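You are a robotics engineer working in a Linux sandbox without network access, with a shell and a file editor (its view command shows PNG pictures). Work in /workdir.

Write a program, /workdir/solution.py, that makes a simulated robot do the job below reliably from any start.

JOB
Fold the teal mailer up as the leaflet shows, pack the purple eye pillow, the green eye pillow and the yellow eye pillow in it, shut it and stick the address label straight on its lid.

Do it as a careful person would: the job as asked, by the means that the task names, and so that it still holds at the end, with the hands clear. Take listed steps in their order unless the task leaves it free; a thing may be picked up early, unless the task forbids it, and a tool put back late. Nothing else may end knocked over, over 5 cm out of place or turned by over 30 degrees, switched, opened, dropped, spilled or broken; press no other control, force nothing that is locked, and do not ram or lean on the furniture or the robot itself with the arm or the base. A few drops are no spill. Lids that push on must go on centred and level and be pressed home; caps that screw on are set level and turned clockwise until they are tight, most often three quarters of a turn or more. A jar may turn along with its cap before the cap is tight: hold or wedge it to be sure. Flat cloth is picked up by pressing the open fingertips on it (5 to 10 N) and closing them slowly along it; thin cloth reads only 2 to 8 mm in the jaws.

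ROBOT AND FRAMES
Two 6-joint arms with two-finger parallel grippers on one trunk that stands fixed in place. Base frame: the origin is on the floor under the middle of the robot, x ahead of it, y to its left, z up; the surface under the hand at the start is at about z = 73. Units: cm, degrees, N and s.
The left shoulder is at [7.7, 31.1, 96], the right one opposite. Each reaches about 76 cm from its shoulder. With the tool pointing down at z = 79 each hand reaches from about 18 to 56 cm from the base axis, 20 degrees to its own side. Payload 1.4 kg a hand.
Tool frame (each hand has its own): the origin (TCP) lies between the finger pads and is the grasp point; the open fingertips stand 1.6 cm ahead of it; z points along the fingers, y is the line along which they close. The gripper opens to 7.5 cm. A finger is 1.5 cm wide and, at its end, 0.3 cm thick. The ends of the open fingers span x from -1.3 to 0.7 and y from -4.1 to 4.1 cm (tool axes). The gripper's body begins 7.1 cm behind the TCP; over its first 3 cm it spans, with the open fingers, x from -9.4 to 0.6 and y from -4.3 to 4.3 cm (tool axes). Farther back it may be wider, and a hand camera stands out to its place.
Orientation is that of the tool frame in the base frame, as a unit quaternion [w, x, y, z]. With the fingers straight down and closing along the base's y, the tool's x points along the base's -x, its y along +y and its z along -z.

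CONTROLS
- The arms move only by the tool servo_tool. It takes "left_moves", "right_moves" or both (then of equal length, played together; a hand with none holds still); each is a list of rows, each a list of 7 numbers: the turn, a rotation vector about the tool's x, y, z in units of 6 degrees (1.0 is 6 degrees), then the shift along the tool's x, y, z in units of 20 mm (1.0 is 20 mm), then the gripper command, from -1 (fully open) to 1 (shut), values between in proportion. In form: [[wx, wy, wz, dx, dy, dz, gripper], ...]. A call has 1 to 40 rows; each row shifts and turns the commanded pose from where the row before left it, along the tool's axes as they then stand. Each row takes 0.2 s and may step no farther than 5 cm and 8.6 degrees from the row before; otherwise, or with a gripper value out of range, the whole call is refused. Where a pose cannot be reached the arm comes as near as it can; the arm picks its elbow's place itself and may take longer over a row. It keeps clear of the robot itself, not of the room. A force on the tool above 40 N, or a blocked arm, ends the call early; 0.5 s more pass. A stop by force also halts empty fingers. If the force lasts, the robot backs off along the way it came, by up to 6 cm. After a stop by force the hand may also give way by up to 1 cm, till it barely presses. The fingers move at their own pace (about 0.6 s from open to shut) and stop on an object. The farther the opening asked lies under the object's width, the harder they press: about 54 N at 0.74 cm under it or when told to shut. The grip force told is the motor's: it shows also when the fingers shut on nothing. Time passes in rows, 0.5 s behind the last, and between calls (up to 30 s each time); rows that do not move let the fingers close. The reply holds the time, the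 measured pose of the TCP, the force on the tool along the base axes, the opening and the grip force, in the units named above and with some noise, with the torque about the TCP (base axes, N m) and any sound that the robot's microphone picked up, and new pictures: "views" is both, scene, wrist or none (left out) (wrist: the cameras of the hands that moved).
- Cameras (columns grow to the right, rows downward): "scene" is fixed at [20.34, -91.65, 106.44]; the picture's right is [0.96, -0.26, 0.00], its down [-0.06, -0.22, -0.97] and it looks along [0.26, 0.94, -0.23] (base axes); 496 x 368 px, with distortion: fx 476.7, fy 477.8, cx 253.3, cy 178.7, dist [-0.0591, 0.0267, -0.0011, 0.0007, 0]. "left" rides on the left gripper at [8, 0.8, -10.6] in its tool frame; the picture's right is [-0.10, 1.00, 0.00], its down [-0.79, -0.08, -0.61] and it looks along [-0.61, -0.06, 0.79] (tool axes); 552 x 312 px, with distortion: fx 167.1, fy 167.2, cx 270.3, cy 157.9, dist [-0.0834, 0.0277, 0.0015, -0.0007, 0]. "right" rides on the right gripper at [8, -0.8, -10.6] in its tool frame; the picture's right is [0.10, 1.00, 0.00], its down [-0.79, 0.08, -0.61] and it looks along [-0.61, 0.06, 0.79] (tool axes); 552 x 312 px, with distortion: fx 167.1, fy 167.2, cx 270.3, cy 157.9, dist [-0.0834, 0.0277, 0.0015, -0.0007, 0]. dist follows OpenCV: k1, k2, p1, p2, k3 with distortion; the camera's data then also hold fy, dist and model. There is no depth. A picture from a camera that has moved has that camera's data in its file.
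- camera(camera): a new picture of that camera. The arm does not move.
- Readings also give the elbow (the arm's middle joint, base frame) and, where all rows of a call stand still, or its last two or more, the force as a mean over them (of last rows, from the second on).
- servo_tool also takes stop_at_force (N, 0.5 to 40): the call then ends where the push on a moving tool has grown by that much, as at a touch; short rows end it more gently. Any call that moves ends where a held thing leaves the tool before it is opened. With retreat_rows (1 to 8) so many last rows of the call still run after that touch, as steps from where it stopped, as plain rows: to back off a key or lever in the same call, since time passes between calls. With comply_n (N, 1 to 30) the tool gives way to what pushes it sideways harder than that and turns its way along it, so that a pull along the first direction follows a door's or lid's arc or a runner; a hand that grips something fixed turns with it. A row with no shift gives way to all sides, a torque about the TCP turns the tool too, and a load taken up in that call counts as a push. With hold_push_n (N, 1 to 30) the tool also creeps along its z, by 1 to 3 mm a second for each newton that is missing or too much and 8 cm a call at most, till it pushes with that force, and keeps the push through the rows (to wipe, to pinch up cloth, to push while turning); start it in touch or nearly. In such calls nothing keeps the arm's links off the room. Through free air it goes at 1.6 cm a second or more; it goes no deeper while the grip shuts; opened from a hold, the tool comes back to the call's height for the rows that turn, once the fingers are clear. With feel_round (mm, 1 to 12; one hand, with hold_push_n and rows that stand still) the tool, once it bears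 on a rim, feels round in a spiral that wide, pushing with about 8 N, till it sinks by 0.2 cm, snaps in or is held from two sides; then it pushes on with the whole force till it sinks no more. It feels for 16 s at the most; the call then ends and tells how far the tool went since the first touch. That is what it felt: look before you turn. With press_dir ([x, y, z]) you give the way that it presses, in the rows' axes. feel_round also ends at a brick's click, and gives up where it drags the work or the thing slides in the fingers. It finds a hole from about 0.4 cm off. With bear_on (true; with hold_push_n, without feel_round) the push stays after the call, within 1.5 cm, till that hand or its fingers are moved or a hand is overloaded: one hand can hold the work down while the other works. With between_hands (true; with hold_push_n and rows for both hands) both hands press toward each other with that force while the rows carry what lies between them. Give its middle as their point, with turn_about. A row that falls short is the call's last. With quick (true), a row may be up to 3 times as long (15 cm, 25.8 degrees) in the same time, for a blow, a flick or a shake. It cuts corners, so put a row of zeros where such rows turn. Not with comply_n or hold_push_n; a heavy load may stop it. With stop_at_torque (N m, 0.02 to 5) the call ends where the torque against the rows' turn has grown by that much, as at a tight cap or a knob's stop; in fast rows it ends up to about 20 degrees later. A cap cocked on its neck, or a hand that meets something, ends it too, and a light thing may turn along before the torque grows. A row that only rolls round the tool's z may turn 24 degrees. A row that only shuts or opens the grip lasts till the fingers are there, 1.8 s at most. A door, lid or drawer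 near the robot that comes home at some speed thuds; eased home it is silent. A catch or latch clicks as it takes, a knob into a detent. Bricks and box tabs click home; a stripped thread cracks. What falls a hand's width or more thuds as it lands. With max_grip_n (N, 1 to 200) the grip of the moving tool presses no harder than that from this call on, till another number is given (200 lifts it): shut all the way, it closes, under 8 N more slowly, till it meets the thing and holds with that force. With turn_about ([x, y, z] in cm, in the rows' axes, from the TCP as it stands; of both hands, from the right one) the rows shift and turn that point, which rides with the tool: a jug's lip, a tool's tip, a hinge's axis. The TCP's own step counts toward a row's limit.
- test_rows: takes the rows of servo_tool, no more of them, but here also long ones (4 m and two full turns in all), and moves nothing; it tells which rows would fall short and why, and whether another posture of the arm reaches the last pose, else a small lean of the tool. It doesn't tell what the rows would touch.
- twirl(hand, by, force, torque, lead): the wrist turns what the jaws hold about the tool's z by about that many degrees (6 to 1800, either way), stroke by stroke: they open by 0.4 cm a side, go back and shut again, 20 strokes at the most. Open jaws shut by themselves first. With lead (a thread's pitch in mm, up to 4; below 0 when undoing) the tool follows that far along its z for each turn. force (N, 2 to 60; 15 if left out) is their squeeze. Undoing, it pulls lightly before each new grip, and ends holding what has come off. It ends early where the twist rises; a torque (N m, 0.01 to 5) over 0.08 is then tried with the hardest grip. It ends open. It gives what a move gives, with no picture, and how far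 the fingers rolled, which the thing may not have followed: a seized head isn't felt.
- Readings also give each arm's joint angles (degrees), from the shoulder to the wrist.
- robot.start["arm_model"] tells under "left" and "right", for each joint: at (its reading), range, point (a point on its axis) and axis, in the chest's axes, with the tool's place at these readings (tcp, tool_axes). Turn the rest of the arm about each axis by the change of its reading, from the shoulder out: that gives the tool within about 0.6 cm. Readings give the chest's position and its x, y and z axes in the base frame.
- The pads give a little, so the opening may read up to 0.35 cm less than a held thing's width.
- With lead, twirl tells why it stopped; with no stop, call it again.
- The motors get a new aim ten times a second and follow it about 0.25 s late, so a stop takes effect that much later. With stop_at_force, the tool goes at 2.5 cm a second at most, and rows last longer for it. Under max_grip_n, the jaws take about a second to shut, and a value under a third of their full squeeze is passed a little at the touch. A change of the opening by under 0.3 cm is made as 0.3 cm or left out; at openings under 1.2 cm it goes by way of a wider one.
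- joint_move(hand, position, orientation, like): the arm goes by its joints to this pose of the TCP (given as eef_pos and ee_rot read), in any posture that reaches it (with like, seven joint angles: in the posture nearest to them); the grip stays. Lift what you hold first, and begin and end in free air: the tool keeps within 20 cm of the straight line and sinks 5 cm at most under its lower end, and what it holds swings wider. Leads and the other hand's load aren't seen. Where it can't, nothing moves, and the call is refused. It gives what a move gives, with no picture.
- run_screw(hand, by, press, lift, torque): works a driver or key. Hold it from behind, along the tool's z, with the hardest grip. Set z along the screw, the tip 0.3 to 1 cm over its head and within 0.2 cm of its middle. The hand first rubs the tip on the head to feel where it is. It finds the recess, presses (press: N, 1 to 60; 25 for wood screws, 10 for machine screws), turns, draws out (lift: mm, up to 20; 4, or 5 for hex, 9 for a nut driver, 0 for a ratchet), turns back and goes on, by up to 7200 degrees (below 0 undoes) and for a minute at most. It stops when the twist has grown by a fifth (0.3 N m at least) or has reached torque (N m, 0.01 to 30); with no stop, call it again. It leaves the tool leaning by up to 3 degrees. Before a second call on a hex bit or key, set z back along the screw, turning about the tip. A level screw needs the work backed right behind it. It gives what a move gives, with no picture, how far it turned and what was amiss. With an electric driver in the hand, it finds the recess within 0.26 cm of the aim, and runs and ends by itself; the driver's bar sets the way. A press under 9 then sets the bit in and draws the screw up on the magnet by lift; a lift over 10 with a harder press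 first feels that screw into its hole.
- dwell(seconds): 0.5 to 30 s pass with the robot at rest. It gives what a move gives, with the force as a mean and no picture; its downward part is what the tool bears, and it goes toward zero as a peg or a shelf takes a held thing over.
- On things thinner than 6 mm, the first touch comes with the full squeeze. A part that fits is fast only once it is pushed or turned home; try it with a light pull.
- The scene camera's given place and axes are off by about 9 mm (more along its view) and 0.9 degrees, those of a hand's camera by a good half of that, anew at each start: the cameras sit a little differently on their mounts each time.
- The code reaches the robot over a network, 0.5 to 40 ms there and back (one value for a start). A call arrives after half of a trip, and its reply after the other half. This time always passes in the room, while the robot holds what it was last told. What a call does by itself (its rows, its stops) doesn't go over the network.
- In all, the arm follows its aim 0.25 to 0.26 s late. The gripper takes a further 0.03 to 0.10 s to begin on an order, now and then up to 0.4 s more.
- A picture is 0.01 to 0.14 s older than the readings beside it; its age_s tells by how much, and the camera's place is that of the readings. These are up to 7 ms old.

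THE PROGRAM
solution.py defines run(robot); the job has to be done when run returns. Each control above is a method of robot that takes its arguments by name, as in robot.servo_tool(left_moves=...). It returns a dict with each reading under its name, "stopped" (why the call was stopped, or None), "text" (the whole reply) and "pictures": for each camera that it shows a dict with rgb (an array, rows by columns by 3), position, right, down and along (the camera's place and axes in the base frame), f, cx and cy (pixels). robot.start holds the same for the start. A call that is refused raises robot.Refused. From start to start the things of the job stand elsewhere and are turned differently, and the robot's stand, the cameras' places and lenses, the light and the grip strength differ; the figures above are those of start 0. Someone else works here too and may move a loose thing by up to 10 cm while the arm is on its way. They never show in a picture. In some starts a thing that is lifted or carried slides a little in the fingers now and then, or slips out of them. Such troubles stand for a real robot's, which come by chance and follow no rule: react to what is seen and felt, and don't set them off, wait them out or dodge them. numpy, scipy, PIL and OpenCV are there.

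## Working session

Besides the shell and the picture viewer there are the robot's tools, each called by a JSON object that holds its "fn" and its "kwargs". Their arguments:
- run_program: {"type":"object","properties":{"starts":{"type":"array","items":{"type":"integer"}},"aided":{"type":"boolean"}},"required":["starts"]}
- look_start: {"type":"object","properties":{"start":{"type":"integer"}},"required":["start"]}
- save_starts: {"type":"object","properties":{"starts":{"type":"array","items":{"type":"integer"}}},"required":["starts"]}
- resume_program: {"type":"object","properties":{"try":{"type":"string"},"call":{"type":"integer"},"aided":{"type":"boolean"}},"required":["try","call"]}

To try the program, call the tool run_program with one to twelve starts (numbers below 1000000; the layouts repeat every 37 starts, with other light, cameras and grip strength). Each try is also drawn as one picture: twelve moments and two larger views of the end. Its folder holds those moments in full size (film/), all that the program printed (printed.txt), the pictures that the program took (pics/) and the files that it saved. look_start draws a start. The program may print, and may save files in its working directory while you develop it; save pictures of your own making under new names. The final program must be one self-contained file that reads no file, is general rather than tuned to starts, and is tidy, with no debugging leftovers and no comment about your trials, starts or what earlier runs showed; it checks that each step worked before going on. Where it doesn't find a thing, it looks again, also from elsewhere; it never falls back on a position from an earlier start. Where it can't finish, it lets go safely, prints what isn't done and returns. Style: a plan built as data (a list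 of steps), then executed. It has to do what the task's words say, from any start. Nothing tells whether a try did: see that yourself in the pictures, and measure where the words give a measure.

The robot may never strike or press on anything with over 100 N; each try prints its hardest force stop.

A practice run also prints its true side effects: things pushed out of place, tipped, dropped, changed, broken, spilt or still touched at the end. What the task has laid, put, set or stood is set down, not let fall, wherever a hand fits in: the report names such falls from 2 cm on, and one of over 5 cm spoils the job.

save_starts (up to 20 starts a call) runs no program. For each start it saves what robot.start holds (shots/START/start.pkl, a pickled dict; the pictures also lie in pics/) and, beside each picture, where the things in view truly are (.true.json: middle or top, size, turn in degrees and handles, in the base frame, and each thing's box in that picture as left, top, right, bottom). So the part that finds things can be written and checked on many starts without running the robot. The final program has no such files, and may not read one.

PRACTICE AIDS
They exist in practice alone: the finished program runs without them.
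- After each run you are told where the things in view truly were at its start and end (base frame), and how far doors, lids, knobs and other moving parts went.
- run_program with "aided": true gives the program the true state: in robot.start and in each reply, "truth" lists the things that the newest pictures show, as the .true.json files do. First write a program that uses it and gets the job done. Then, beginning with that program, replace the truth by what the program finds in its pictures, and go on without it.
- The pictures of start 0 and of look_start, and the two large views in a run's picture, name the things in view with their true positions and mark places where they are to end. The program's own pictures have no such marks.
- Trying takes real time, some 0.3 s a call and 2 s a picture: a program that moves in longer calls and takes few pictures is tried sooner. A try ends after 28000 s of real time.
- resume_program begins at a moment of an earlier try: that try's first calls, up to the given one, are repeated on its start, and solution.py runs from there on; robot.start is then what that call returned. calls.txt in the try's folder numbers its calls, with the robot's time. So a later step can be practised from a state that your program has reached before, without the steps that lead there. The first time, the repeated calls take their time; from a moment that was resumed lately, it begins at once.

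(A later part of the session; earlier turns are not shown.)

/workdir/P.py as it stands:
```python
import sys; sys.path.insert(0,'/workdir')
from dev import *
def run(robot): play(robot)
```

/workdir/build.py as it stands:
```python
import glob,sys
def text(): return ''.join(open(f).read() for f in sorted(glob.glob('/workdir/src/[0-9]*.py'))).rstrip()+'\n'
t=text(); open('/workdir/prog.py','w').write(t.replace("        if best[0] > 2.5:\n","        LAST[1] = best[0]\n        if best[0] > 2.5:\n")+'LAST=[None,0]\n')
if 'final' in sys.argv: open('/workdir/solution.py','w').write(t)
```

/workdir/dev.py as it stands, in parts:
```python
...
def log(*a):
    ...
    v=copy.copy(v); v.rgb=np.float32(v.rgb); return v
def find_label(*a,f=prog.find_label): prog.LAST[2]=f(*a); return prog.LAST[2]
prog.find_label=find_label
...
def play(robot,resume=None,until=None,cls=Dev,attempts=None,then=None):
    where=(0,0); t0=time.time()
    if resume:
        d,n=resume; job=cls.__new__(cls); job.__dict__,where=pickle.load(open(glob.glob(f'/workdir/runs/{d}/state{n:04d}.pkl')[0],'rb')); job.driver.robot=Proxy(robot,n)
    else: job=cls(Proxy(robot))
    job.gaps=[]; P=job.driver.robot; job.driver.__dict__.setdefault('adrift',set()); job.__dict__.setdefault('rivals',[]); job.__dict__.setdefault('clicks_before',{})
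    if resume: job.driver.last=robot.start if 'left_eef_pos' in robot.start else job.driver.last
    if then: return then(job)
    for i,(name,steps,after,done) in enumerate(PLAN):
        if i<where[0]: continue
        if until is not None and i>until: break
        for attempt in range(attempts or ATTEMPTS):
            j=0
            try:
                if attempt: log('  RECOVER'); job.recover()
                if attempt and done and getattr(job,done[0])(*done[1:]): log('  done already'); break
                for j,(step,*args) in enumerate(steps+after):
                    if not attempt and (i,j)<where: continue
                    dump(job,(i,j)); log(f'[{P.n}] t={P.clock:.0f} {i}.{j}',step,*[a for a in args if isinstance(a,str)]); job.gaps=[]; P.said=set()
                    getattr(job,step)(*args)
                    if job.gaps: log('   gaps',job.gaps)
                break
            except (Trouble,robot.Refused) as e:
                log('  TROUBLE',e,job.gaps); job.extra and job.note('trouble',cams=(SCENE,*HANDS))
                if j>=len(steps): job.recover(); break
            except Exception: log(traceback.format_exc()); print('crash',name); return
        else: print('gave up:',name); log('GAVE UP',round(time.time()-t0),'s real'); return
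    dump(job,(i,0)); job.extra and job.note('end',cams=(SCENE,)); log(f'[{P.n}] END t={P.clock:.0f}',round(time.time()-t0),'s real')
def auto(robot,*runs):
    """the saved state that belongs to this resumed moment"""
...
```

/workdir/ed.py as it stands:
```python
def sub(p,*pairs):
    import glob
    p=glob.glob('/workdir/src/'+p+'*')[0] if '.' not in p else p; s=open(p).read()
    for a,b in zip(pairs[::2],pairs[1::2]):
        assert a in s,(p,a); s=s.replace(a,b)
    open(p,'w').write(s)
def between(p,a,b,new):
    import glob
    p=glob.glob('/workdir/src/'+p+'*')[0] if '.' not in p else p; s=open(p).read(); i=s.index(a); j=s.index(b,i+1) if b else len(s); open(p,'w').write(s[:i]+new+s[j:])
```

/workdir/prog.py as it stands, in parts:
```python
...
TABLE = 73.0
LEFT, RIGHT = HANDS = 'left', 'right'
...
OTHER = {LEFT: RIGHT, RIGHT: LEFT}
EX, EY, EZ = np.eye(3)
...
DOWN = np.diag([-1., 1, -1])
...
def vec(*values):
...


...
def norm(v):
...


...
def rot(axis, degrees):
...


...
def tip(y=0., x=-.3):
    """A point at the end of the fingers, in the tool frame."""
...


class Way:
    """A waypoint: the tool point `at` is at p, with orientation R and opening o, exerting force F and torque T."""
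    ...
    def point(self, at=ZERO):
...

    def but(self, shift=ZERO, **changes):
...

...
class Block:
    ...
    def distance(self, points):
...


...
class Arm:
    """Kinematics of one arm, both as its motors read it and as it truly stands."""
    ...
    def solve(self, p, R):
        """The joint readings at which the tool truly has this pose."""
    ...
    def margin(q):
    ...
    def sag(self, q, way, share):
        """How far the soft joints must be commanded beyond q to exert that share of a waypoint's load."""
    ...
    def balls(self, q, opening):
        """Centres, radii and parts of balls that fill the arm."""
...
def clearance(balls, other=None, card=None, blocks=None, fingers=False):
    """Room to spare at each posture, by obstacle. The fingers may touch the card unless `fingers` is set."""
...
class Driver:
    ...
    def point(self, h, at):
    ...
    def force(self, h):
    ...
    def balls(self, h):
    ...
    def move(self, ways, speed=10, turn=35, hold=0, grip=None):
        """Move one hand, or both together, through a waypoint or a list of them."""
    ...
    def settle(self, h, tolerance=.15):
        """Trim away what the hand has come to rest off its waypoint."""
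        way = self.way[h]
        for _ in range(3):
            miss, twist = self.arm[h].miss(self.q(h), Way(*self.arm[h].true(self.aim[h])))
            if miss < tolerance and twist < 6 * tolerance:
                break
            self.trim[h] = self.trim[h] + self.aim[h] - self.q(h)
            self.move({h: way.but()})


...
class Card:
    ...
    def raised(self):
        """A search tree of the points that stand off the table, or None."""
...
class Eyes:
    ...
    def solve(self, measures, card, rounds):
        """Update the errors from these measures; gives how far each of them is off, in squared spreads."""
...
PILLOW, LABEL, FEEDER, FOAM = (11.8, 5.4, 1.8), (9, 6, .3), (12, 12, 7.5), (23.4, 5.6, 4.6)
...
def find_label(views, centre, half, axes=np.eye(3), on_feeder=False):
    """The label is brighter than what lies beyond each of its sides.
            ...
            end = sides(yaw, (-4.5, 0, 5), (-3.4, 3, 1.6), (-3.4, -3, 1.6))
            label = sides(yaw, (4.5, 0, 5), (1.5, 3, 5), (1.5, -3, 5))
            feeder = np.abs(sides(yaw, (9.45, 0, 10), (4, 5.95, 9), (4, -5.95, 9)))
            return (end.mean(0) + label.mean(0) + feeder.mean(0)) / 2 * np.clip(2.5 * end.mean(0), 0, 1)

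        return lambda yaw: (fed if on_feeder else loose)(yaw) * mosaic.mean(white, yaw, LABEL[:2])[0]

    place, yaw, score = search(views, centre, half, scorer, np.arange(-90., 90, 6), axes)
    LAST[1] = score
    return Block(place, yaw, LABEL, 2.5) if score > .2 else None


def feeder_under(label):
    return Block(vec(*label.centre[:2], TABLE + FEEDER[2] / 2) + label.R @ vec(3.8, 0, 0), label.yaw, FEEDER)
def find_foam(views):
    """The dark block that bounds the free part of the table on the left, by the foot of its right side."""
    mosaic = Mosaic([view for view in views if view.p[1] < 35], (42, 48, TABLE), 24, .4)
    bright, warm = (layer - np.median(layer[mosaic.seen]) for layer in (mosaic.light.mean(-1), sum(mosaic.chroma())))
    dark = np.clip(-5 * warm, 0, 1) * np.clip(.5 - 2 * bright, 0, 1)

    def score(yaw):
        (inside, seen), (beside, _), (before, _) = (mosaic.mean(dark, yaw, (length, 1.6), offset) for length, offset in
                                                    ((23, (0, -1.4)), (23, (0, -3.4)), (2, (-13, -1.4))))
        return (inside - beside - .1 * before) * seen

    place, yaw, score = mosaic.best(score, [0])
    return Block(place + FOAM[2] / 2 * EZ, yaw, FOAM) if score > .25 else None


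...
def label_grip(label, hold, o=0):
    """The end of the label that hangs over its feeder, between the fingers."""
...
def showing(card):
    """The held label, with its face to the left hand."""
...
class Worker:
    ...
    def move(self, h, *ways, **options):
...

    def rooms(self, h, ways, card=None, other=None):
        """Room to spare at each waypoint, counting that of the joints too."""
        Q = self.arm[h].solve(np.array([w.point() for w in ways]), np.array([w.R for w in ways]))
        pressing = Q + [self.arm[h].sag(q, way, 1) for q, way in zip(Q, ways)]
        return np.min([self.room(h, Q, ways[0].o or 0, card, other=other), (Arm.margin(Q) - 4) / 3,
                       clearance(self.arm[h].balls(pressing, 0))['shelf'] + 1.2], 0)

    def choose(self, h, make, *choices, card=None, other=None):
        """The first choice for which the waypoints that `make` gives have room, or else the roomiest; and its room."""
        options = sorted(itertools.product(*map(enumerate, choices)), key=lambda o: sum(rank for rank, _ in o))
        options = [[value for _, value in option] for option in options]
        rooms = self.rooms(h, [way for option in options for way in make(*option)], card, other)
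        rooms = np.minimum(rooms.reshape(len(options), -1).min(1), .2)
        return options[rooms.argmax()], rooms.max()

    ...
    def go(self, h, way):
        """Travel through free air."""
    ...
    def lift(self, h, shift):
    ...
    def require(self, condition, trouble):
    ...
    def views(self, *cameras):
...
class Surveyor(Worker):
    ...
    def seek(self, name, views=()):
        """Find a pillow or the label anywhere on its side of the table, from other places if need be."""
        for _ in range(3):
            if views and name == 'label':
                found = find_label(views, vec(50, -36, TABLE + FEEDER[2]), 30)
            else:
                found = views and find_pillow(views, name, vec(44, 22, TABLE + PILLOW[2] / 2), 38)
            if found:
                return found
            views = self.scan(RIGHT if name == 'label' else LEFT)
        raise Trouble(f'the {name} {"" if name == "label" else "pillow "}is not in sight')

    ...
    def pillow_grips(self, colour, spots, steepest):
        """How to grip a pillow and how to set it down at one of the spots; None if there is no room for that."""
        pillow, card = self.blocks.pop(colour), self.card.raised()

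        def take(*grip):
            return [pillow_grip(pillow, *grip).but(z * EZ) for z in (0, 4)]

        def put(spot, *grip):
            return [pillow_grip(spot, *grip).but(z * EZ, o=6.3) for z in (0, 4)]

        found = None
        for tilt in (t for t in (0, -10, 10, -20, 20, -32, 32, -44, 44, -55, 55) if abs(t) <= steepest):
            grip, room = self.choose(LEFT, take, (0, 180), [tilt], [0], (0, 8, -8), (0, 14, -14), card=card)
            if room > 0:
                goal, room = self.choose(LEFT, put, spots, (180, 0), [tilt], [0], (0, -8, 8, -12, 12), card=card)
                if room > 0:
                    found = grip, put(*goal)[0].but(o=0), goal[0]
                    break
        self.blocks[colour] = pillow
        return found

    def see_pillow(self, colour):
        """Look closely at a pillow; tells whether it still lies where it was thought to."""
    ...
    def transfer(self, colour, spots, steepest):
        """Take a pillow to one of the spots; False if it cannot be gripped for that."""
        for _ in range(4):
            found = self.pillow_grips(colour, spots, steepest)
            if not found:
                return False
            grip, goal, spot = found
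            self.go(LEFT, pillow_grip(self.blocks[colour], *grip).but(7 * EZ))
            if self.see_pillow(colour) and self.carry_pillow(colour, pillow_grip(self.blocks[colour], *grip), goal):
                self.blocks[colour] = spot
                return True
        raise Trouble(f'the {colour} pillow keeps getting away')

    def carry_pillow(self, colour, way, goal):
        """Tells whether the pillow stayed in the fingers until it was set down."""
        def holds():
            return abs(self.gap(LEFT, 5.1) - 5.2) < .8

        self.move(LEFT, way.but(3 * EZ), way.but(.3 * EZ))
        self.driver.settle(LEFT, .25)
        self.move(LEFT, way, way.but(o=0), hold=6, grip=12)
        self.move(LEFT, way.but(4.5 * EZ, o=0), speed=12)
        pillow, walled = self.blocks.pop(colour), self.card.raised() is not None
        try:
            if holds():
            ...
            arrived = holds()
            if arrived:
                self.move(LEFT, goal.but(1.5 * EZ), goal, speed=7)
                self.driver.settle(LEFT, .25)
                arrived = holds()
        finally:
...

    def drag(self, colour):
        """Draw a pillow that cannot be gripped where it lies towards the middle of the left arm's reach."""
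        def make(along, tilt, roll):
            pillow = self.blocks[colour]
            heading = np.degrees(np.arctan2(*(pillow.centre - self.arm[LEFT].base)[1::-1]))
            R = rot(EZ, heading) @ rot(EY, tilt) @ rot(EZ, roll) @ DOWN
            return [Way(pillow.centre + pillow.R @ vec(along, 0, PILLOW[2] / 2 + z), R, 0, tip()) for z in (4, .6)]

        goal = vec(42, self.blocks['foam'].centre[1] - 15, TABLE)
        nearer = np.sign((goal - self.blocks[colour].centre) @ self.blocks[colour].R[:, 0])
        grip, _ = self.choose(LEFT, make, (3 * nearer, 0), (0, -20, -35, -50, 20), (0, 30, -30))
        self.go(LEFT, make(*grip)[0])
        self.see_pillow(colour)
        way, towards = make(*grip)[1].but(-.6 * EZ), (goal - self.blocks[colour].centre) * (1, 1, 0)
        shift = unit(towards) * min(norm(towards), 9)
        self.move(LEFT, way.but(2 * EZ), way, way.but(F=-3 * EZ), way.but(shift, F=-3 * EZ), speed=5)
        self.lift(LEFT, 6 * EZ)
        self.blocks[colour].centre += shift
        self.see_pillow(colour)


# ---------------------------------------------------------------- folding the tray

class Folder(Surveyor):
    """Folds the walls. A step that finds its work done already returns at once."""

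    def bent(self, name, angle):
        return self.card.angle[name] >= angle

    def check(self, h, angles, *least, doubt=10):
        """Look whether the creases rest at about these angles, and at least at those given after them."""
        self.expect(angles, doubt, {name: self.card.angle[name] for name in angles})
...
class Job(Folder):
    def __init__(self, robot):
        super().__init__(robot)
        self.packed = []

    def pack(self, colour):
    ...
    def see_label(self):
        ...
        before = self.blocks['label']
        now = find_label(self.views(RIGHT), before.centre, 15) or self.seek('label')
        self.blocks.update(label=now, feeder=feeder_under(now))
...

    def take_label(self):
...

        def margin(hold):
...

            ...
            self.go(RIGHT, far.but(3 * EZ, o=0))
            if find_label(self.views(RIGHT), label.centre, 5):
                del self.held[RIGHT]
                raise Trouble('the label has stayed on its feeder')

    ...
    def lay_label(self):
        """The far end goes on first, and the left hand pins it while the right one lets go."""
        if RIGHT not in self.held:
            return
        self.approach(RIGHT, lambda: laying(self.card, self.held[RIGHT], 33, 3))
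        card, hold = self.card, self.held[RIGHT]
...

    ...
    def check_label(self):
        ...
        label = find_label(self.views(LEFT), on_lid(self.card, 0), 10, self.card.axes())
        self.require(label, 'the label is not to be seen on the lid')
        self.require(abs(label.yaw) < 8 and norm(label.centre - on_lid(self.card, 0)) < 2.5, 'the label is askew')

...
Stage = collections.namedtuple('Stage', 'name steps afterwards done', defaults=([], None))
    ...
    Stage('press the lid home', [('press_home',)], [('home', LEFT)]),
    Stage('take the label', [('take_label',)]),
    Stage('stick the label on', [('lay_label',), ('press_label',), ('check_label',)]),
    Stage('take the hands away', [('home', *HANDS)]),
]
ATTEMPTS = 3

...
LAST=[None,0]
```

View /workdir/v/a.png

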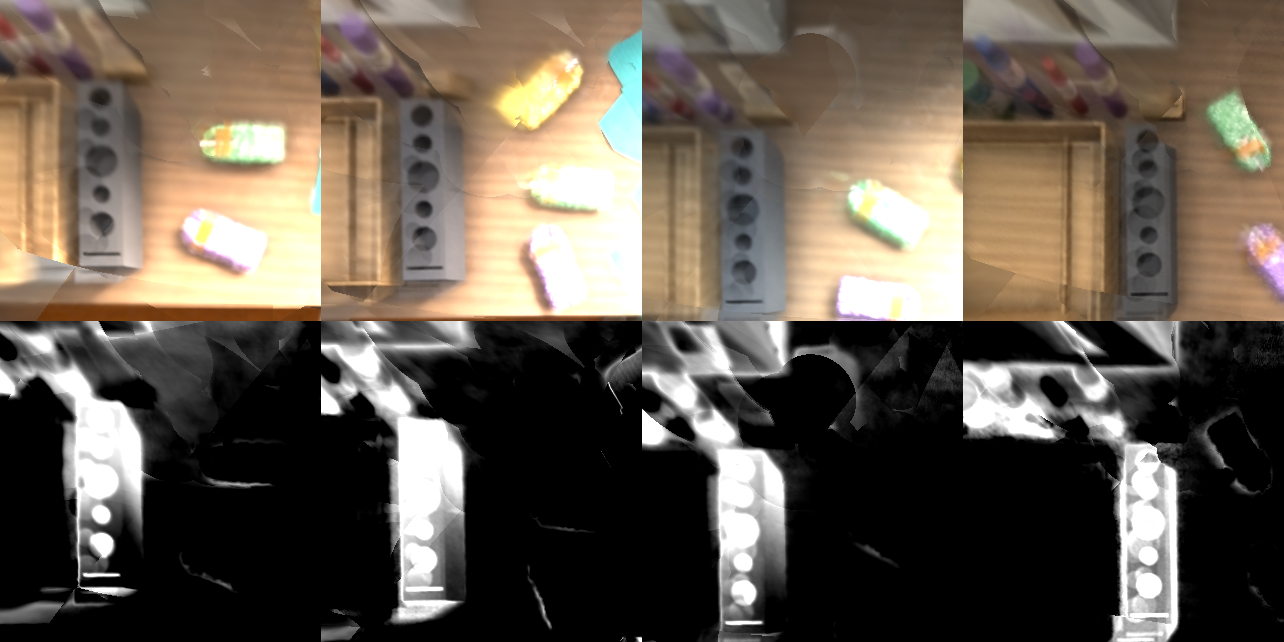

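```bash
cd /workdir; cat > e2.py <<'E'
from ed import *
sub('6',"np.clip(.5 - 2 * bright, 0, 1)","np.clip(.8 - bright, 0, 1)","- .1 * before","- .25 * before","    LAST[1] = score\n","",
 "if score > .2 else None\n\n\ndef feeder_under","if score > (.4 if on_feeder else .2) else None\n\n\ndef feeder_under")
sub('8a',"TABLE + FEEDER[2]), 30)","TABLE + FEEDER[2]), 30, on_feeder=True)",
"(0, 8, -8), (0, 14, -14), card=card)","(0, 8, -8), (0, 14, -14), card=card,\n                                     fingers=True)",
"""        self.move(LEFT, way.but(3 * EZ), way.but(.3 * EZ))
""","""        self.move(LEFT, way.but(3 * EZ), way.but(1.6 * EZ))
""","""                self.move(LEFT, goal.but(1.5 * EZ), goal, speed=7)
                self.driver.settle(LEFT, .25)
""","""                self.move(LEFT, goal.but(2 * EZ))
                self.driver.settle(LEFT, .25)
                self.move(LEFT, goal, speed=4, hold=1)
""")
between('8a',"    def drag(",None,'''    def drag(self, colour):
        """Draw a pillow that cannot be gripped where it lies into the open part of the left arm's reach."""
        def make(along, tilt, roll):
            pillow = self.blocks[colour]
            heading = np.degrees(np.arctan2(*(pillow.centre - self.arm[LEFT].base)[1::-1]))
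            R = rot(EZ, heading) @ rot(EY, tilt) @ rot(EZ, roll) @ DOWN
            return [Way(pillow.centre + pillow.R @ vec(along, 0, PILLOW[2] / 2 + z), R, 0, tip()) for z in (4, .6)]

        def cost(shift):
            path = pillow.centre + np.linspace(shift / 3, shift, 3)[:, None] + outline
            room = min(*(block.distance(path).min() for block in others), card.query(path)[0].min() - 2 if card else 9)
            return norm(pillow.centre + shift - goal) + 4 * max(2 - room, 0)

        pillow, card = self.blocks[colour], self.card.raised()
        others = [block for block in self.blocks.values() if block is not pillow]
        outline = vec(*itertools.product((-5.9, -2, 2, 5.9), (-2.7, 2.7), (0,))) @ pillow.R.T
        goal = vec(42, self.blocks['foam'].centre[1] - 15, TABLE)
        shift = min((rot(EZ, a) @ EX * far for a in range(0, 360, 20) for far in (5, 9)), key=cost)
        nearer = np.sign(shift @ pillow.R[:, 0])
        grip, _ = self.choose(LEFT, make, (3 * nearer, 0, -3 * nearer), (0, -20, -35, -50, 20), (0, 30, -30, 60, -60),
                              card=card, fingers=True)
        self.go(LEFT, make(*grip)[0])
        if self.see_pillow(colour):
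            way = make(*grip)[1].but(-.6 * EZ)
            self.move(LEFT, way.but(2 * EZ), way, way.but(F=-3 * EZ), way.but(shift, F=-3 * EZ), speed=5)
            self.lift(LEFT, 6 * EZ)
            self.blocks[colour].centre += shift
            self.see_pillow(colour)


''')
sub('7b',"def rooms(self, h, ways, card=None, other=None):","def rooms(self, h, ways, card=None, fingers=False, other=None):",
"card, other=other), (Arm","card, fingers, other), (Arm","def choose(self, h, make, *choices, card=None, other=None):","def choose(self, h, make, *choices, **obstacles):",
"make(*option)], card, other)","make(*option)], **obstacles)")
sub('8c',"        self.packed = []\n","        self.packed, self.labelled = [], False\n",
"find_label(self.views(RIGHT), before.centre, 15)","find_label(self.views(RIGHT), before.centre, 15, on_feeder=True)",
"find_label(self.views(RIGHT), label.centre, 5)","find_label(self.views(RIGHT), label.centre, 5, on_feeder=True)",
"        for _ in range(4):\n            hold = max(","        if self.labelled or RIGHT in self.held:\n            return\n        for _ in range(4):\n            hold = max(",
"        if RIGHT not in self.held:\n            return\n","        if self.labelled:\n            return\n",
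"        del self.held[RIGHT]\n        self.move(RIGHT, opened, hold=2)","        self.held, self.labelled = {}, True\n        self.move(RIGHT, opened, hold=2)",
"        self.require(label, 'the label is not to be seen on the lid')","        self.labelled = label is not None\n        self.require(label, 'the label is not to be seen on the lid')")
sub('9',"""    Stage('take the label', [('take_label',)]),
    Stage('stick the label on', [('lay_label',),""","    Stage('stick the label on', [('take_label',), ('lay_label',),","ATTEMPTS = 3","ATTEMPTS = 4")
sub('2',"            if miss < tolerance and twist < 6 * tolerance:","            if miss < tolerance and twist < 6 * tolerance or norm(self.force(h)) > 22:",
'"""Trim away what the hand has come to rest off its waypoint."""','"""Trim away what the hand has come to rest off its waypoint, unless something holds it off."""')
sub('/workdir/dev.py',"def find_label(*a,f=prog.find_label): prog.LAST[2]=f(*a); return prog.LAST[2]","def find_label(*a,f=prog.find_label,**k): prog.LAST[2]=f(*a,**k); return prog.LAST[2]",
"job.__dict__.setdefault('rivals',[]);","job.__dict__.setdefault('rivals',[]); job.__dict__.setdefault('labelled',False);")
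E
PYTHONPATH=. python3 e2.py; python3 build.py; grep -n "other=" src/*.py; tail -c 200 src/8a_survey.py | cat -A | tail -4; head -3 src/8b_fold.py; awk 'length>120' prog.py; grep -n "take_label\|pack green\|TROUBLE\|STOP" runs/124_start19/log.txt runs/124_start31/log.txt runs/124_start28/log.txt | cut -c1-150; cat dry2.py | head -60
```

```text
src/2_arms.py:129:def clearance(balls, other=None, card=None, blocks=None, fingers=False):
src/7b_moves.py:24:    def room(self, h, Q, opening, card, fingers=False, other=None):
src/7b_moves.py:31:    def rooms(self, h, ways, card=None, fingers=False, other=None):
            self.blocks[colour].centre += shift$
            self.see_pillow(colour)$
$
$
# ---------------------------------------------------------------- folding the tray

class Folder(Surveyor):
runs/124_start19/log.txt:78:    STOP stopped in row 7 (right hand): the held thing left the tool; the comma of 7
runs/124_start19/log.txt:115:[395] t=626 9.0 pack green
runs/124_start19/log.txt:118:    STOP stopped in row 19 (left hand): the held thing left the tool; the comma of 24
runs/124_start19/log.txt:121:    STOP stopped in row 1 (left hand): the force on the tool passed its limit a of 1
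runs/124_start19/log.txt:122:  TROUBLE stopped in row 1 (left hand): the force on the tool passed its limit at 45 N (the readings are from after the s
runs/124_start19/log.txt:126:[436] t=678 9.0 pack green
runs/124_start19/log.txt:130:    STOP stopped in row 1 (left hand): the force on the tool passed its limit a of 1
runs/124_start19/log.txt:131:  TROUBLE stopped in row 1 (left hand): the force on the tool passed its limit at 56 N (the readings are from after the s
runs/124_start19/log.txt:135:[456] t=696 9.0 pack green
runs/124_start19/log.txt:139:    STOP stopped in row 1 (left hand): the force on the tool passed its limit a of 1
runs/124_start19/log.txt:140:  TROUBLE stopped in row 1 (left hand): the force on the tool passed its limit at 56 N (the readings are from after the s
runs/124_start31/log.txt:108:[348] t=538 9.0 pack green
runs/124_start31/log.txt:145:    STOP stopped in row 3 (right hand): the held thing left the tool; the comma of 5
runs/124_start31/log.txt:156:[470] t=741 14.0 take_label
runs/124_start31/log.txt:166:  TROUBLE the label is askew []
runs/124_start31/log.txt:175:  TROUBLE the label is askew []
runs/124_start31/log.txt:184:  TROUBLE the label is askew []
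runs/124_start28/log.txt:13:    STOP stopped in row 1 (left hand): the force on the tool passed its limit a of 3
runs/124_start28/log.txt:14:  TROUBLE stopped in row 1 (left hand): the force on the tool passed its limit at 40 N (the readings are from after the st
runs/124_start28/log.txt:125:[424] t=641 9.0 pack green
runs/124_start28/log.txt:173:[555] t=856 14.0 take_label
runs/124_start28/log.txt:175:  TROUBLE the right hand cannot reach []
runs/124_start28/log.txt:179:[565] t=866 14.0 take_label
runs/124_start28/log.txt:180:  TROUBLE the right hand cannot reach []
runs/124_start28/log.txt:184:[573] t=868 14.0 take_label
runs/124_start28/log.txt:185:  TROUBLE the right hand cannot reach []
"""Kinematic dry run over layouts."""
import dev; from dev import *; from dry import Mock; from world import world
class Dry(Job):
    extra=False; tag=''
    def survey(s):
        s.blocks={'things': Block((45, 0, TABLE + 3), 0, (60, 140, 10), 0)}; s.home(*HANDS); s.card,s.blocks=world(s.driver.robot.r.n); s.bad={}
        leg=s.driver.leg; s.driver.q=lambda h:s.driver.aim[h]
        def watch(h,end,q_end,rows):
            q0=s.driver.aim[h]; out=leg(h,end,q_end,rows); arm=s.arm[h]; Q=np.array([arm.inverse(p,R) for p,R,o in out]); g=OTHER[h]
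            room=clearance(arm.balls(Q if end.joint else q_end[None],end.o),s.arm[g].balls(s.driver.aim[g],s.way[g].o),None,{n:b for n,b in s.blocks.items() if n not in COLOURS or 'pack' not in s.tag and 'clear' not in s.tag})
            room={k:v.min()+{'table':1.1,'arm':1,'shelf':.5,'label':1}.get(k,.7) for k,v in room.items()}; room['turn']=2-arm.miss(q_end,end)[1]
            room.update({'card-'+n:b.distance(s.card.cloud()).min() for n,b in s.blocks.items()})
            for k,v in room.items():
                if v<0: key=(s.tag,h[0],k); s.bad[key]=min(s.bad.get(key,0),round(v,1))
            return out
        s.driver.leg=watch
    def look(s,*h,**k): s.driver.robot.r.pics+=len(h)+1; return True
    def gap(s,h,e): return e
    def choose_sites(s): super().choose_sites(); s.acts.append(' '.join('%d,%d,%d'%tuple(s.sites[k]) for k in ('flat','front',RIGHT,LEFT)))
    def lower_lid(s): s.card.angle["lid"]=56; w=s.way[RIGHT]; s.move(RIGHT,w.turned(s.card.at(6.65,0,6.66),rot(s.card.towards(0,-1),26))); s.card.angle["lid"]=74
    def locked(s,h): s.lk=not getattr(s,"lk",True); return s.lk or sys._getframe(1).f_code.co_name=="lock_side"
    def see_pillow(s,c): return True
    def see_label(s): return True
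    def choose(s,h,make,*c,**k):
        r=super().choose(h,make,*c,**k)
        if c[-1][-1]==-135: s.acts.append(str(r))
        return r
    def see_hold(s): super().see_hold(); return True
    def views(s,*c): return []
    def check_label(s): s.watch(on_lid(s.card,0),s.card.axes())
    def transfer(s,c,spots,st):
        p=s.blocks[c]; ok=super().transfer(c,spots,st)
        if ok and st>20: s.acts.append(f'{p.centre[:2].round().astype(int)}>{s.blocks[c].centre[:2].round().astype(int)}{s.blocks[c].yaw}')
        return ok
    def drag(s,c): s.acts.append('drag%s'%s.blocks[c].centre[:2].round().astype(int)); super().drag(c)
    def route(s,h,*a):
        v=super().route(h,*a)
        if prog.LAST[1]>.5 and hasattr(s,'bad'): s.bad[s.tag,h[0],'route']=-round(prog.LAST[1],1)
        return v
prog.find_label=lambda *a:None
def dry(n):
    m=Mock(n); s=Dry(Proxy(m)); s.acts=[]; t=time.time()
    try:
        for name,steps,after,_ in PLAN:
            for step,*args in steps+after: s.tag=' '.join([step]+[a[0] for a in args if isinstance(a,str)]); getattr(s,step)(*args)
    except Trouble as e: print('  TROUBLE',s.tag,e)
    return f'{n} {m.t:.0f}s {m.calls}c {m.pics}p {time.time()-t:.0f}cpu '+' '.join(s.acts)+' | '+'; '.join(f'{" ".join(k)} {v}' for k,v in s.bad.items())
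if __name__=='__main__':
    os.makedirs('/tmp/mock',exist_ok=True); os.chdir('/tmp/mock')
    for n in sys.argv[1:]: print(dry(int(n)),flush=True)
```

```bash
cd /workdir; cat > e3.py <<'E'
from ed import *
between('7b',"    def room(self","    def choose(",'''    def room(self, h, Q, opening, card, fingers):
        """Room to spare at each posture."""
        other = self.arm[OTHER[h]].balls(self.driver.aim[OTHER[h]], self.way[OTHER[h]].o)
        return np.min(list(clearance(self.arm[h].balls(Q, opening), other, card, self.blocks, fingers).values()), 0)

    def rooms(self, h, ways, card=None, fingers=False):
        """Room to spare at each waypoint, counting that of the joints too."""
        Q = self.arm[h].solve(np.array([w.point() for w in ways]), np.array([w.R for w in ways]))
        pressing = Q + [self.arm[h].sag(q, way, 1) for q, way in zip(Q, ways)]
        return np.min([self.room(h, Q, ways[0].o or 0, card, fingers), (Arm.margin(Q) - 4) / 3,
                       clearance(self.arm[h].balls(pressing, 0))['shelf'] + 1.2], 0)

''')
sub('/workdir/dry2.py',"lambda *a:None","lambda *a,**k:None")
E
PYTHONPATH=. python3 e3.py; python3 build.py; cat dryall.sh; sh dryall.sh 2>&1 | cut -c1-260
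cat > solution.py <<'E'
import sys; sys.path.insert(0,'/workdir')
from dev import *
class D(Dev):
    def see_hold(s):
        ok=super().see_hold(); l=s.blocks['label']; hold=s.held[RIGHT]
        s.go(RIGHT,label_grip(l,hold,0).but(l.R@vec(-5,0,5))); v=s.views(RIGHT); f=find_label(v,l.centre,5,on_feeder=True); log('   empty feeder',f and f.centre)
        s.go(RIGHT,showing(s.card)); return ok
def run(robot): play(robot,resume=auto(robot,124),cls=D,until=9 if '19' in os.getcwd().split('_')[-1] else None)
E
```

```text
export OMP_NUM_THREADS=1; cd /workdir
(python3 dry2.py $(seq 0 2 36) > /tmp/d0.txt &  python3 dry2.py $(seq 1 2 35) > /tmp/d1.txt; wait); cat /tmp/d0.txt /tmp/d1.txt | sed "s/take_label r label -[0-9.]*//; s/[0-9]*s [0-9]*c [0-9]*p [0-9]*cpu//; s/(\[[^)]*))//g" | grep -v '| *$' | cut -c1-420
0  34,-6,8 41,-6,0 39,0,0 41,-6,0 [45 27]>[44 33]90 [33 30]>[35 33]90   | clear_pillows l card-leaflet -0.2; home l l card-leaflet -0.2; lay_straight l card-leaflet -0.2; lay_straight r card-leaflet -0.2; fold_wing l l turn -0.1; 
2  37,-2,0 41,-2,0 41,0,0 41,0,0 [41 22]>[44 38]90 [56 19]>[52 36]90   | fold_tuck l turn -7.7; start_wing l l turn -1.6; fold_wing l l turn -2.7; fold_wing r r label -0.3; off_wing r r label -0.2; 
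4  37,0,0 41,0,0 41,2,0 41,2,0 [44 32]>[44 43]90 [33 31]>[52 41]90 [59 31]>[35 43]90   | fold_wing l l turn -0.3; 
6  37,-2,0 41,-2,0 41,2,0 41,-2,0 [60 18]>[52 38]90 [65 34]>[44 38]90   | fold_tuck l turn -7.7; start_wing l l turn -1.6; fold_wing l l turn -2.8; 
8  32,0,8 41,2,0 39,12,0 41,0,0 [52 29]>[52 46]90 [38 41]>[44 46]90 drag[22 42]   | fold_tuck l turn -7.2; fold_wing l l turn -0.2; fold_wing r r label -0.6; off_wing r r label -0.6; 
10  37,0,0 41,0,0 41,10,0 41,0,0 [32 34]>[35 43]90 [47 35]>[44 43]90   | start_wing l l turn -9.6; fold_wing l l turn -3.0; 
12  34,-6,8 41,-12,0 41,-8,0 41,-12,0 [32 20]>[35 28]90 [50 23]>[44 28]90 drag[65 18]   | fold_wing l l turn -0.1; 
14  37,-2,0 41,-2,0 41,-2,0 41,-2,0 [34 34]>[44 38]90 [69 22]>[35 38]90   | fold_tuck l turn -7.1; fold_wing l l turn -0.2; 
16  31,-8,8 41,-6,0 39,-2,0 41,-6,0 [39 28]>[44 31]90 [54 24]>[52 31]90   | fold_wing l l turn -0.1; 
18  37,0,0 41,0,0 39,8,0 41,0,0 [32 33]>[35 43]90 [44 34]>[44 43]90 [63 30]>[52 41]90   | clear_pillows l card-leaflet -0.2; home l l card-leaflet -0.2; lay_straight l card-leaflet -0.2; lay_straight r card-leaflet -0.2; fold_wing l l turn -1.0; 
20  31,2,8 39,4,0 39,12,-8 41,0,0 [35 36]>[52 41]90 [44 21]>[35 43]90 drag[22 36]   | raise_back l shelf -0.3; raise_back l turn -2.2; fold_wing l l turn -0.2; 
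22  32,-8,8 41,-6,0 39,-2,0 41,-6,0 [45 31]>[44 31]90 [49 16]>[52 31]90   | fold_wing l l turn -1.0; 
24  37,-2,0 41,-2,0 41,-2,0 41,-2,0 [33 31]>[44 38]90 [50 23]>[35 38]90   | fold_wing l l turn -1.1; 
26  34,-6,8 41,-12,0 39,-8,0 41,-12,0 [33 18]>[35 28]90 [46 15]>[44 28]90 [62 10]>[52 26]90   | raise_back l yellow 0; fold_wing l l turn -0.1; 
28  35,-4,0 41,-6,0 41,-6,0 41,-6,0 [33 27]>[35 32]90 [45 30]>[44 33]90 [56 15]>[52 31]90   | fold_wing l l turn -0.1; 
30  35,0,0 41,0,0 39,4,-8 39,4,-8 [41 34]>[52 41]90 [61 28]>[44 42]90   | fold_tuck l turn -7.3; fold_wing l l turn -0.2; 
32  35,0,0 41,0,0 41,6,-8 41,6,-8 [42 41]>[52 36]90   | fold_wing l l turn -0.1; 
34  35,-4,0 41,-6,0 39,-4,0 39,-4,0 [44 33]>[44 33]90 [62 26]>[52 31]90   | pack y l turn -7.6; 
36  37,-2,0 41,-2,0 41,4,0 41,-2,0 [39 28]>[44 38]90 [55 23]>[52 36]90   | fold_wing l l turn -0.1; 
1  37,0,0 41,0,0 39,6,0 39,6,0 [28 29]>[35 48]90 [66 41]>[44 48]90   | fold_tuck l turn -7.0; fold_wing l l turn -0.1; fold_wing r r label -0.7; off_wing r r label -0.4; 
3  35,-4,0 41,-6,0 41,-4,-8 41,-4,-8 [56 21]>[52 31]90 [40 31]>[44 33]90 [26 18]>[35 30]90   | pack y l turn -0.1; fold_tuck l turn -7.1; fold_wing l l turn -0.1; 
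5  35,0,0 41,0,0 41,2,0 41,2,0 [44 36]>[44 43]90 [60 21]>[52 41]90   | fold_tuck l turn -7.7; start_wing l l turn -1.6; fold_wing l l turn -2.8; fold_wing r r label -0.5; off_wing r r label -0.6; 
7  35,0,0 41,0,0 39,4,0 39,4,0 [41 33]>[44 43]90   | fold_tuck l turn -7.1; fold_wing l l turn -0.2; fold_wing r r label -0.7; off_wing r r label -0.6; 
9  37,-2,0 41,-2,0 41,-2,0 41,-2,0 [31 27]>[44 38]90 [47 26]>[52 36]90 [63 20]>[35 38]90   | fold_tuck l turn -7.0; fold_wing l l turn -0.2; 
11  35,0,0 41,0,0 41,8,0 41,0,0 [53 38]>[52 41]90 [39 34]>[44 43]90   | fold_wing l l turn -0.1; 
13  35,-4,0 41,-6,0 39,0,0 41,-6,0 [44 24]>[44 33]90 [57 20]>[52 31]90 [28 24]>[35 33]90   | clear_pillows l card-leaflet -0.2; clear_pillows l card-yellow -0.1; home l l card-leaflet -0.2; lay_straight l card-leaflet -0.2; lay_straight r card-leaflet -0.2; fo
15  37,0,0 41,0,0 41,8,0 41,0,0 [37 35]>[35 43]90 [51 31]>[44 43]90 [65 28]>[52 41]90   | clear_pillows l card-leaflet -0.2; home l l card-leaflet -0.2; lay_straight l card-leaflet -0.2; lay_straight r card-leaflet -0.2; fold_tuck l turn -7.5; start_wing l l t
17  31,-8,8 41,-6,0 42,0,-16 41,-6,-8 [34 23]>[35 33]90 [23 20]>[52 31]90 [46 11]>[44 31]90   | fold_wing l l turn -0.1; 
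21  37,0,0 41,0,0 41,8,0 41,0,0 [33 37]>[35 43]90 [48 39]>[44 43]90 drag[65 21] [58 27]>[52 41]90   | clear_pillows l card-yellow -0.2; start_wing l l turn -9.7; fold_wing l l turn -3.2; 
23  35,-4,0 41,-12,0 39,-8,0 41,-12,0 [38 26]>[44 28]90 [63 25]>[35 28]90 [65 11]>[52 28]90   | raise_back l yellow -0.1; fold_tuck l turn -7.2; fold_wing l l turn -0.2; 
25  35,-4,0 41,-6,0 39,0,0 41,-6,0 [27 22]>[44 33]90 [54 22]>[52 31]90 [38 18]>[35 33]90   | fold_wing l l turn -1.0; 
27  37,0,0 41,0,0 41,4,0 41,4,0 [29 45]>[35 48]90 [45 41]>[44 48]90 [58 33]>[52 46]90   | fold_wing r r label -0.5; 
29  32,-8,8 41,-6,0 39,0,0 41,-6,0 [42 24]>[44 33]90 [54 29]>[52 31]90   | fold_wing l l turn -1.1; 
31  37,-2,0 41,-2,0 39,-2,0 39,-2,0 [32 33]>[35 33]90   | fold_wing l l turn -1.1; 
33  37,0,0 41,0,0 39,6,0 39,6,0   | start_wing l l turn -9.8; fold_wing l l turn -3.2; 
35  37,0,0 41,0,0 41,0,0 41,0,0 [36 43]>[35 43]90 [44 32]>[44 42]90   | fold_wing l l turn -0.2; 
```

{"fn": "resume_program", "kwargs": {"try": "124_start19", "call": 436, "aided": true}}

```text
start 19: the program ran to its end; ended at 728 s after 33 calls; force stops 1, the hardest at 45 N; side effects: none; picture: runs/132_start19/film.png
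truly, at the start (base frame, cm): teal mailer middle [41.3, -10.7, 73.1], turned -90.0 degrees; eye pillow middle [36.8, 22.6, 73.9], turned -128.0 degrees; teal mailer inside top [41.7, -10.7, 73.3], turned -90.0 degrees; eye pillow middle [46.8, 36.9, 73.9], turned -12.0 degrees; eye pillow middle [52.5, 21.2, 73.9], turned -107.0 degrees; address label middle [60.7, -35.5, 80.5], turned -65.0 degrees; teal mailer front wall middle [31.4, -10.8, 73.1], turned to 0.0 degrees (shut 90.0, open 0.0); teal mailer right front ear middle [31.6, -24.2, 73.1], turned to -0.0 degrees (shut 90.0, open 0.0); teal mailer right outer wall middle [41.3, -24.8, 73.1], turned to 0.0 degrees (shut 90.0, open 0.0); teal mailer right wall top middle [41.3, -28.4, 73.1], turned to 0.0 degrees (shut 90.0, open 0.0); teal mailer right inner wall middle [41.3, -31.9, 73.1], turned to 0.0 degrees (shut 90.0, open 0.0); teal mailer back wall middle [51.2, -10.7, 73.1], turned to -0.0 degrees (shut 90.0, open 0.0); teal mailer right back ear middle [51.1, -24.2, 73.1], turned to 0.0 degrees (shut 90.0, open 0.0); teal mailer left front ear middle [31.5, 2.7, 73.1], turned to -0.0 degrees (shut 90.0, open 0.0); teal mailer left inner wall middle [41.2, 10.5, 73.1], turned to 0.0 degrees (shut 90.0, open 0.0); teal mailer left outer wall middle [41.3, 3.4, 73.1], turned to 0.0 degrees (shut 90.0, open 0.0)
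truly, at the end (base frame, cm): teal mailer middle [42.0, -2.1, 73.1], turned -87.0 degrees; eye pillow middle [43.1, -1.1, 74.2], turned 5.0 degrees; teal mailer inside top [42.4, -2.1, 73.3], turned -87.0 degrees; eye pillow middle [43.2, -1.7, 76.0], turned 5.0 degrees; eye pillow middle [52.9, 36.0, 73.9], turned -180.0 degrees; address label middle [60.7, -35.5, 80.5], turned -65.0 degrees; teal mailer lid middle [48.9, -1.7, 86.1], turned to -0.5 degrees (shut 90.0, open 0.0); teal mailer front wall middle [35.3, -2.5, 76.4], turned to 89.2 degrees (shut 90.0, open 0.0); teal mailer back wall middle [48.7, -1.7, 76.4], turned to 89.2 degrees (shut 90.0, open 0.0); teal mailer left wall top middle [41.4, 8.4, 79.7], turned to 88.5 degrees (shut 90.0, open 0.0); teal mailer tuck flap middle [49.1, -1.7, 95.5], turned to 0.1 degrees (shut 90.0, open 0.0); teal mailer right wall top middle [42.6, -12.6, 79.7], turned to 80.5 degrees (shut 90.0, open 0.0); teal mailer left inner wall middle [41.4, 8.0, 76.5], turned to 90.8 degrees (shut 90.0, open 0.0); teal mailer left lid wing middle [48.3, 10.4, 86.3], turned to -2.1 degrees (shut 90.0, open 0.0); teal mailer right inner wall middle [42.6, -12.2, 76.6], turned to 98.7 degrees (shut 90.0, open 0.0); teal mailer left outer wall middle [41.4, 8.7, 76.4], turned to 89.6 degrees (shut 90.0, open 0.0)
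truly, parts that move: teal mailer front wall turns from 90 (shut) to 0 (open) degrees: 0 at the start, 0 to 89.2 on the way, 89.2 at the end; teal mailer right front ear turns from 90 (shut) to 0 (open) degrees: -0 at the start, -0 to 171.3 on the way, 89.6 at the end; teal mailer right outer wall turns from 90 (shut) to 0 (open) degrees: 0 at the start, -0.1 to 90.3 on the way, 89.6 at the end; teal mailer right wall top turns from 90 (shut) to 0 (open) degrees: 0 at the start, 0 to 81.7 on the way, 80.5 at the end; teal mailer right inner wall turns from 90 (shut) to 0 (open) degrees: 0 at the start, 0 to 115.5 on the way, 98.7 at the end; teal mailer back wall turns from 90 (shut) to 0 (open) degrees: -0 at the start, -0.1 to 149.6 on the way, 89.2 at the end; teal mailer right back ear turns from 90 (shut) to 0 (open) degrees: 0 at the start, -13.5 to 166.2 on the way, 89.6 at the end; teal mailer left front ear turns from 90 (shut) to 0 (open) degrees: -0 at the start, -0 to 168.1 on the way, 89.6 at the end
```

{"fn": "resume_program", "kwargs": {"try": "124_start31", "call": 470, "aided": true}}

```text
start 31: the program ran to its end; ended at 813 s after 40 calls; force stops 0; side effects: none; picture: runs/133_start31/film.png
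truly, at the start (base frame, cm): teal mailer middle [41.4, -1.9, 73.1], turned -105.0 degrees; eye pillow middle [31.9, 33.2, 73.9], turned -28.0 degrees; teal mailer inside top [41.8, -2.0, 73.3], turned -105.0 degrees; eye pillow middle [43.0, 38.2, 73.9], turned -175.0 degrees; eye pillow middle [56.7, 33.0, 73.9], turned 118.0 degrees; address label middle [52.2, -37.8, 80.5], turned -71.0 degrees; guide rod middle [38.4, -58.0, 75.0], turned -90.0 degrees; tear bar middle [33.5, -58.0, 75.4], turned -90.0 degrees; bar holder middle [35.7, -58.0, 74.0], turned -90.0 degrees; cheek plate middle [51.7, -54.6, 76.4], turned -90.0 degrees; cheek plate middle [51.7, -58.2, 76.4], turned -90.0 degrees; cheek plate middle [51.7, -61.8, 76.4], turned 90.0 degrees; teal mailer left front ear middle [35.6, 13.7, 73.1], turned to -0.0 degrees (shut 90.0, open 0.0); cheek holder middle [51.7, -60.0, 73.7], turned -90.0 degrees; label feeder middle [55.8, -36.6, 76.7], turned -71.0 degrees; cheek plate middle [51.7, -65.4, 76.4], turned -90.0 degrees
truly, at the end (base frame, cm): address label middle [45.9, 0.0, 79.6], turned -80.0 degrees; teal mailer left wall top middle [42.7, 11.5, 79.7], turned to 85.5 degrees (shut 90.0, open 0.0); teal mailer left outer wall middle [42.7, 11.8, 76.4], turned to 89.6 degrees (shut 90.0, open 0.0); foam insert middle [41.7, 53.5, 75.3], turned -89.0 degrees; tear bar middle [33.5, -58.0, 75.4], turned -90.0 degrees; teal mailer left inner wall middle [42.8, 11.1, 76.5], turned to 93.8 degrees (shut 90.0, open 0.0); guide rod middle [38.4, -58.0, 75.0], turned -90.0 degrees; bar holder middle [35.7, -58.0, 74.0], turned -90.0 degrees; label feeder middle [55.8, -36.6, 76.7], turned -71.0 degrees; teal mailer right wall top middle [47.4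, -9.0, 79.7], turned to 87.2 degrees (shut 90.0, open 0.0); cheek plate middle [51.7, -54.6, 76.4], turned -90.0 degrees; teal mailer right outer wall middle [47.4, -9.4, 76.4], turned to 89.6 degrees (shut 90.0, open 0.0); teal mailer right inner wall middle [47.3, -8.7, 76.5], turned to 92.1 degrees (shut 90.0, open 0.0); cheek plate middle [51.7, -58.2, 76.4], turned -90.0 degrees; teal mailer lid middle [45.1, 1.2, 79.4], turned to 91.0 degrees (shut 90.0, open 0.0); teal mailer front wall middle [38.5, -0.2, 76.4], turned to 89.4 degrees (shut 90.0, open 0.0)
truly, parts that move: teal mailer left front ear turns from 90 (shut) to 0 (open) degrees: -0 at the start, -0 to 169.8 on the way, 89.6 at the end; teal mailer right inner wall turns from 90 (shut) to 0 (open) degrees: 0 at the start, 0 to 110.6 on the way, 92.1 at the end; teal mailer right wall top turns from 90 (shut) to 0 (open) degrees: 0 at the start, 0 to 97.1 on the way, 87.2 at the end; teal mailer right outer wall turns from 90 (shut) to 0 (open) degrees: 0 at the start, -0.1 to 90.4 on the way, 89.6 at the end; teal mailer right front ear turns from 90 (shut) to 0 (open) degrees: -0 at the start, -0.2 to 167.7 on the way, 89.6 at the end; teal mailer left inner wall turns from 90 (shut) to 0 (open) degrees: 0 at the start, -0.4 to 110.4 on the way, 93.8 at the end; teal mailer right back ear turns from 90 (shut) to 0 (open) degrees: 0 at the start, -15.6 to 165.5 on the way, 89.6 at the end; teal mailer left wall top turns from 90 (shut) to 0 (open) degrees: 0 at the start, -0.3 to 99.3 on the way, 85.5 at the end
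```

```bash
cd /workdir; cut -c1-220 runs/132_start19/log.txt; cut -c1-220 runs/133_start31/log.txt; grep -n "19" /tmp/d1.txt | head -3 | cut -c1-200
```

```text
resume (0.20000000000004547, ('124_start19', 436))
[436] t=678 9.0 pack green
   look#0 l  433/19 [41.4 -1.9  3.2] err [ 0.2 -0.3  0. ]  Lw=-3 Ri=99 
   pillow#2 green True [30.8  8.7 73.9] -89 err [ 0.3 -0.8  0. ] 1 tilt 0
   carried green [30.8  8.7 73.6] -> [43.5 38.2 73.6] True [5.7, 5.7, 5.7]
   look#3 l  447/11 [41.3 -2.1  3.9] err [ 0.1 -0.3 -0.2]  Lw=-3 Ri=99 
   pillow#5 green False [43.8 38.3 73.9] 77 err [-0.   0.2  0. ] 1 tilt 0
   pillow#6 green True [43.9 38.2 73.9] 76 err [0.1 0.  0. ] 0 tilt 0
   carried green [43.9 38.2 73.4] -> [42.3 -2.  75.9] True [5.12, 5.12, 5.12]
   pillow#7 green True [42.4 -2.  76. ] 96 err [ 0.  -0.5  0. ] 0 tilt 0
   note#8 end [41.2 -1.9  3.2] 0 front=89 back=89 Rt=80 Ri=99
[469] END t=728 46 s real
resume (0.2999999999999545, ('124_start31', 470))
[470] t=741 14.0 take_label
   label#0 False [ 54.1 -36.2  80.5] 21 err [0.3 0.3 0. ] 2
   label#1 True [ 54.1 -36.1  80.5] 21 err [0.3 0.4 0. ] 2
    MOVED address label [52.2, -37.8, 80.5] [43.5, -0.2, 86.4]
   hold#2 True [-15.   -3.2   0.4] -> [-17.   -2.3   1.2] label {'yaw': -19.0, 'tilt': 35}
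    MOVED address label [43.5, -0.2, 86.4] [47.4, -38.9, 83.7]
   empty feeder [ 59.7 -37.   80.5]
[484] t=772 14.1 lay_label
    MOVED address label [47.4, -38.9, 83.7] [46.8, 0.0, 85.1]
   look#4 r  389/24 [46.   2.4 13.8] err [-0.1  0.   0.2]  lid=91(87) tuck=88 Lw=103(90) Rw=94 
[497] t=795 14.2 press_label
[503] t=806 14.3 check_label
    MOVED address label [46.8, 0.0, 85.1] [45.9, 0.0, 79.6]
   look#6 l  483/19 [46.1  2.3 13.9]    lid=91 tuck=89 Rw=94 
   LABEL#8 (array([0.7, 0.3, 0. ]), np.float64(-3.0)) true (array([ 0.6,  0.7, -0.3]), np.float64(-3.3), 2, [79.4, 79.8])
[507] t=808 15.0 home left right
   note#9 end None None lid=91 Lt=86 Li=94 Ro=90 Rt=87 Ri=92 Rw=94
[510] END t=813 91 s real
10:19 663s 321c 95p 11cpu 37,-2,0 41,-2,0 41,-2,0 41,-2,0 [37 23]>[35 38]90 [47 37]>[44 38]90 [52 21]>[52 36]90 ([0, -45], np.float64(0.2)) ([0, 0], np.float64(0.2)) | take_label r label -1.9
```

```bash
cd /workdir; cat > e4.py <<'E'
from ed import *
sub('8c',"""            if find_label(self.views(RIGHT), label.centre, 5, on_feeder=True):
""","""            left_over = find_label(self.views(RIGHT), label.centre, 5, on_feeder=True)
            if left_over and norm(left_over.centre - label.centre) < 2:
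""")
E
PYTHONPATH=. python3 e4.py; python3 build.py; cp P.py solution.py
```

```text
(no output)
```

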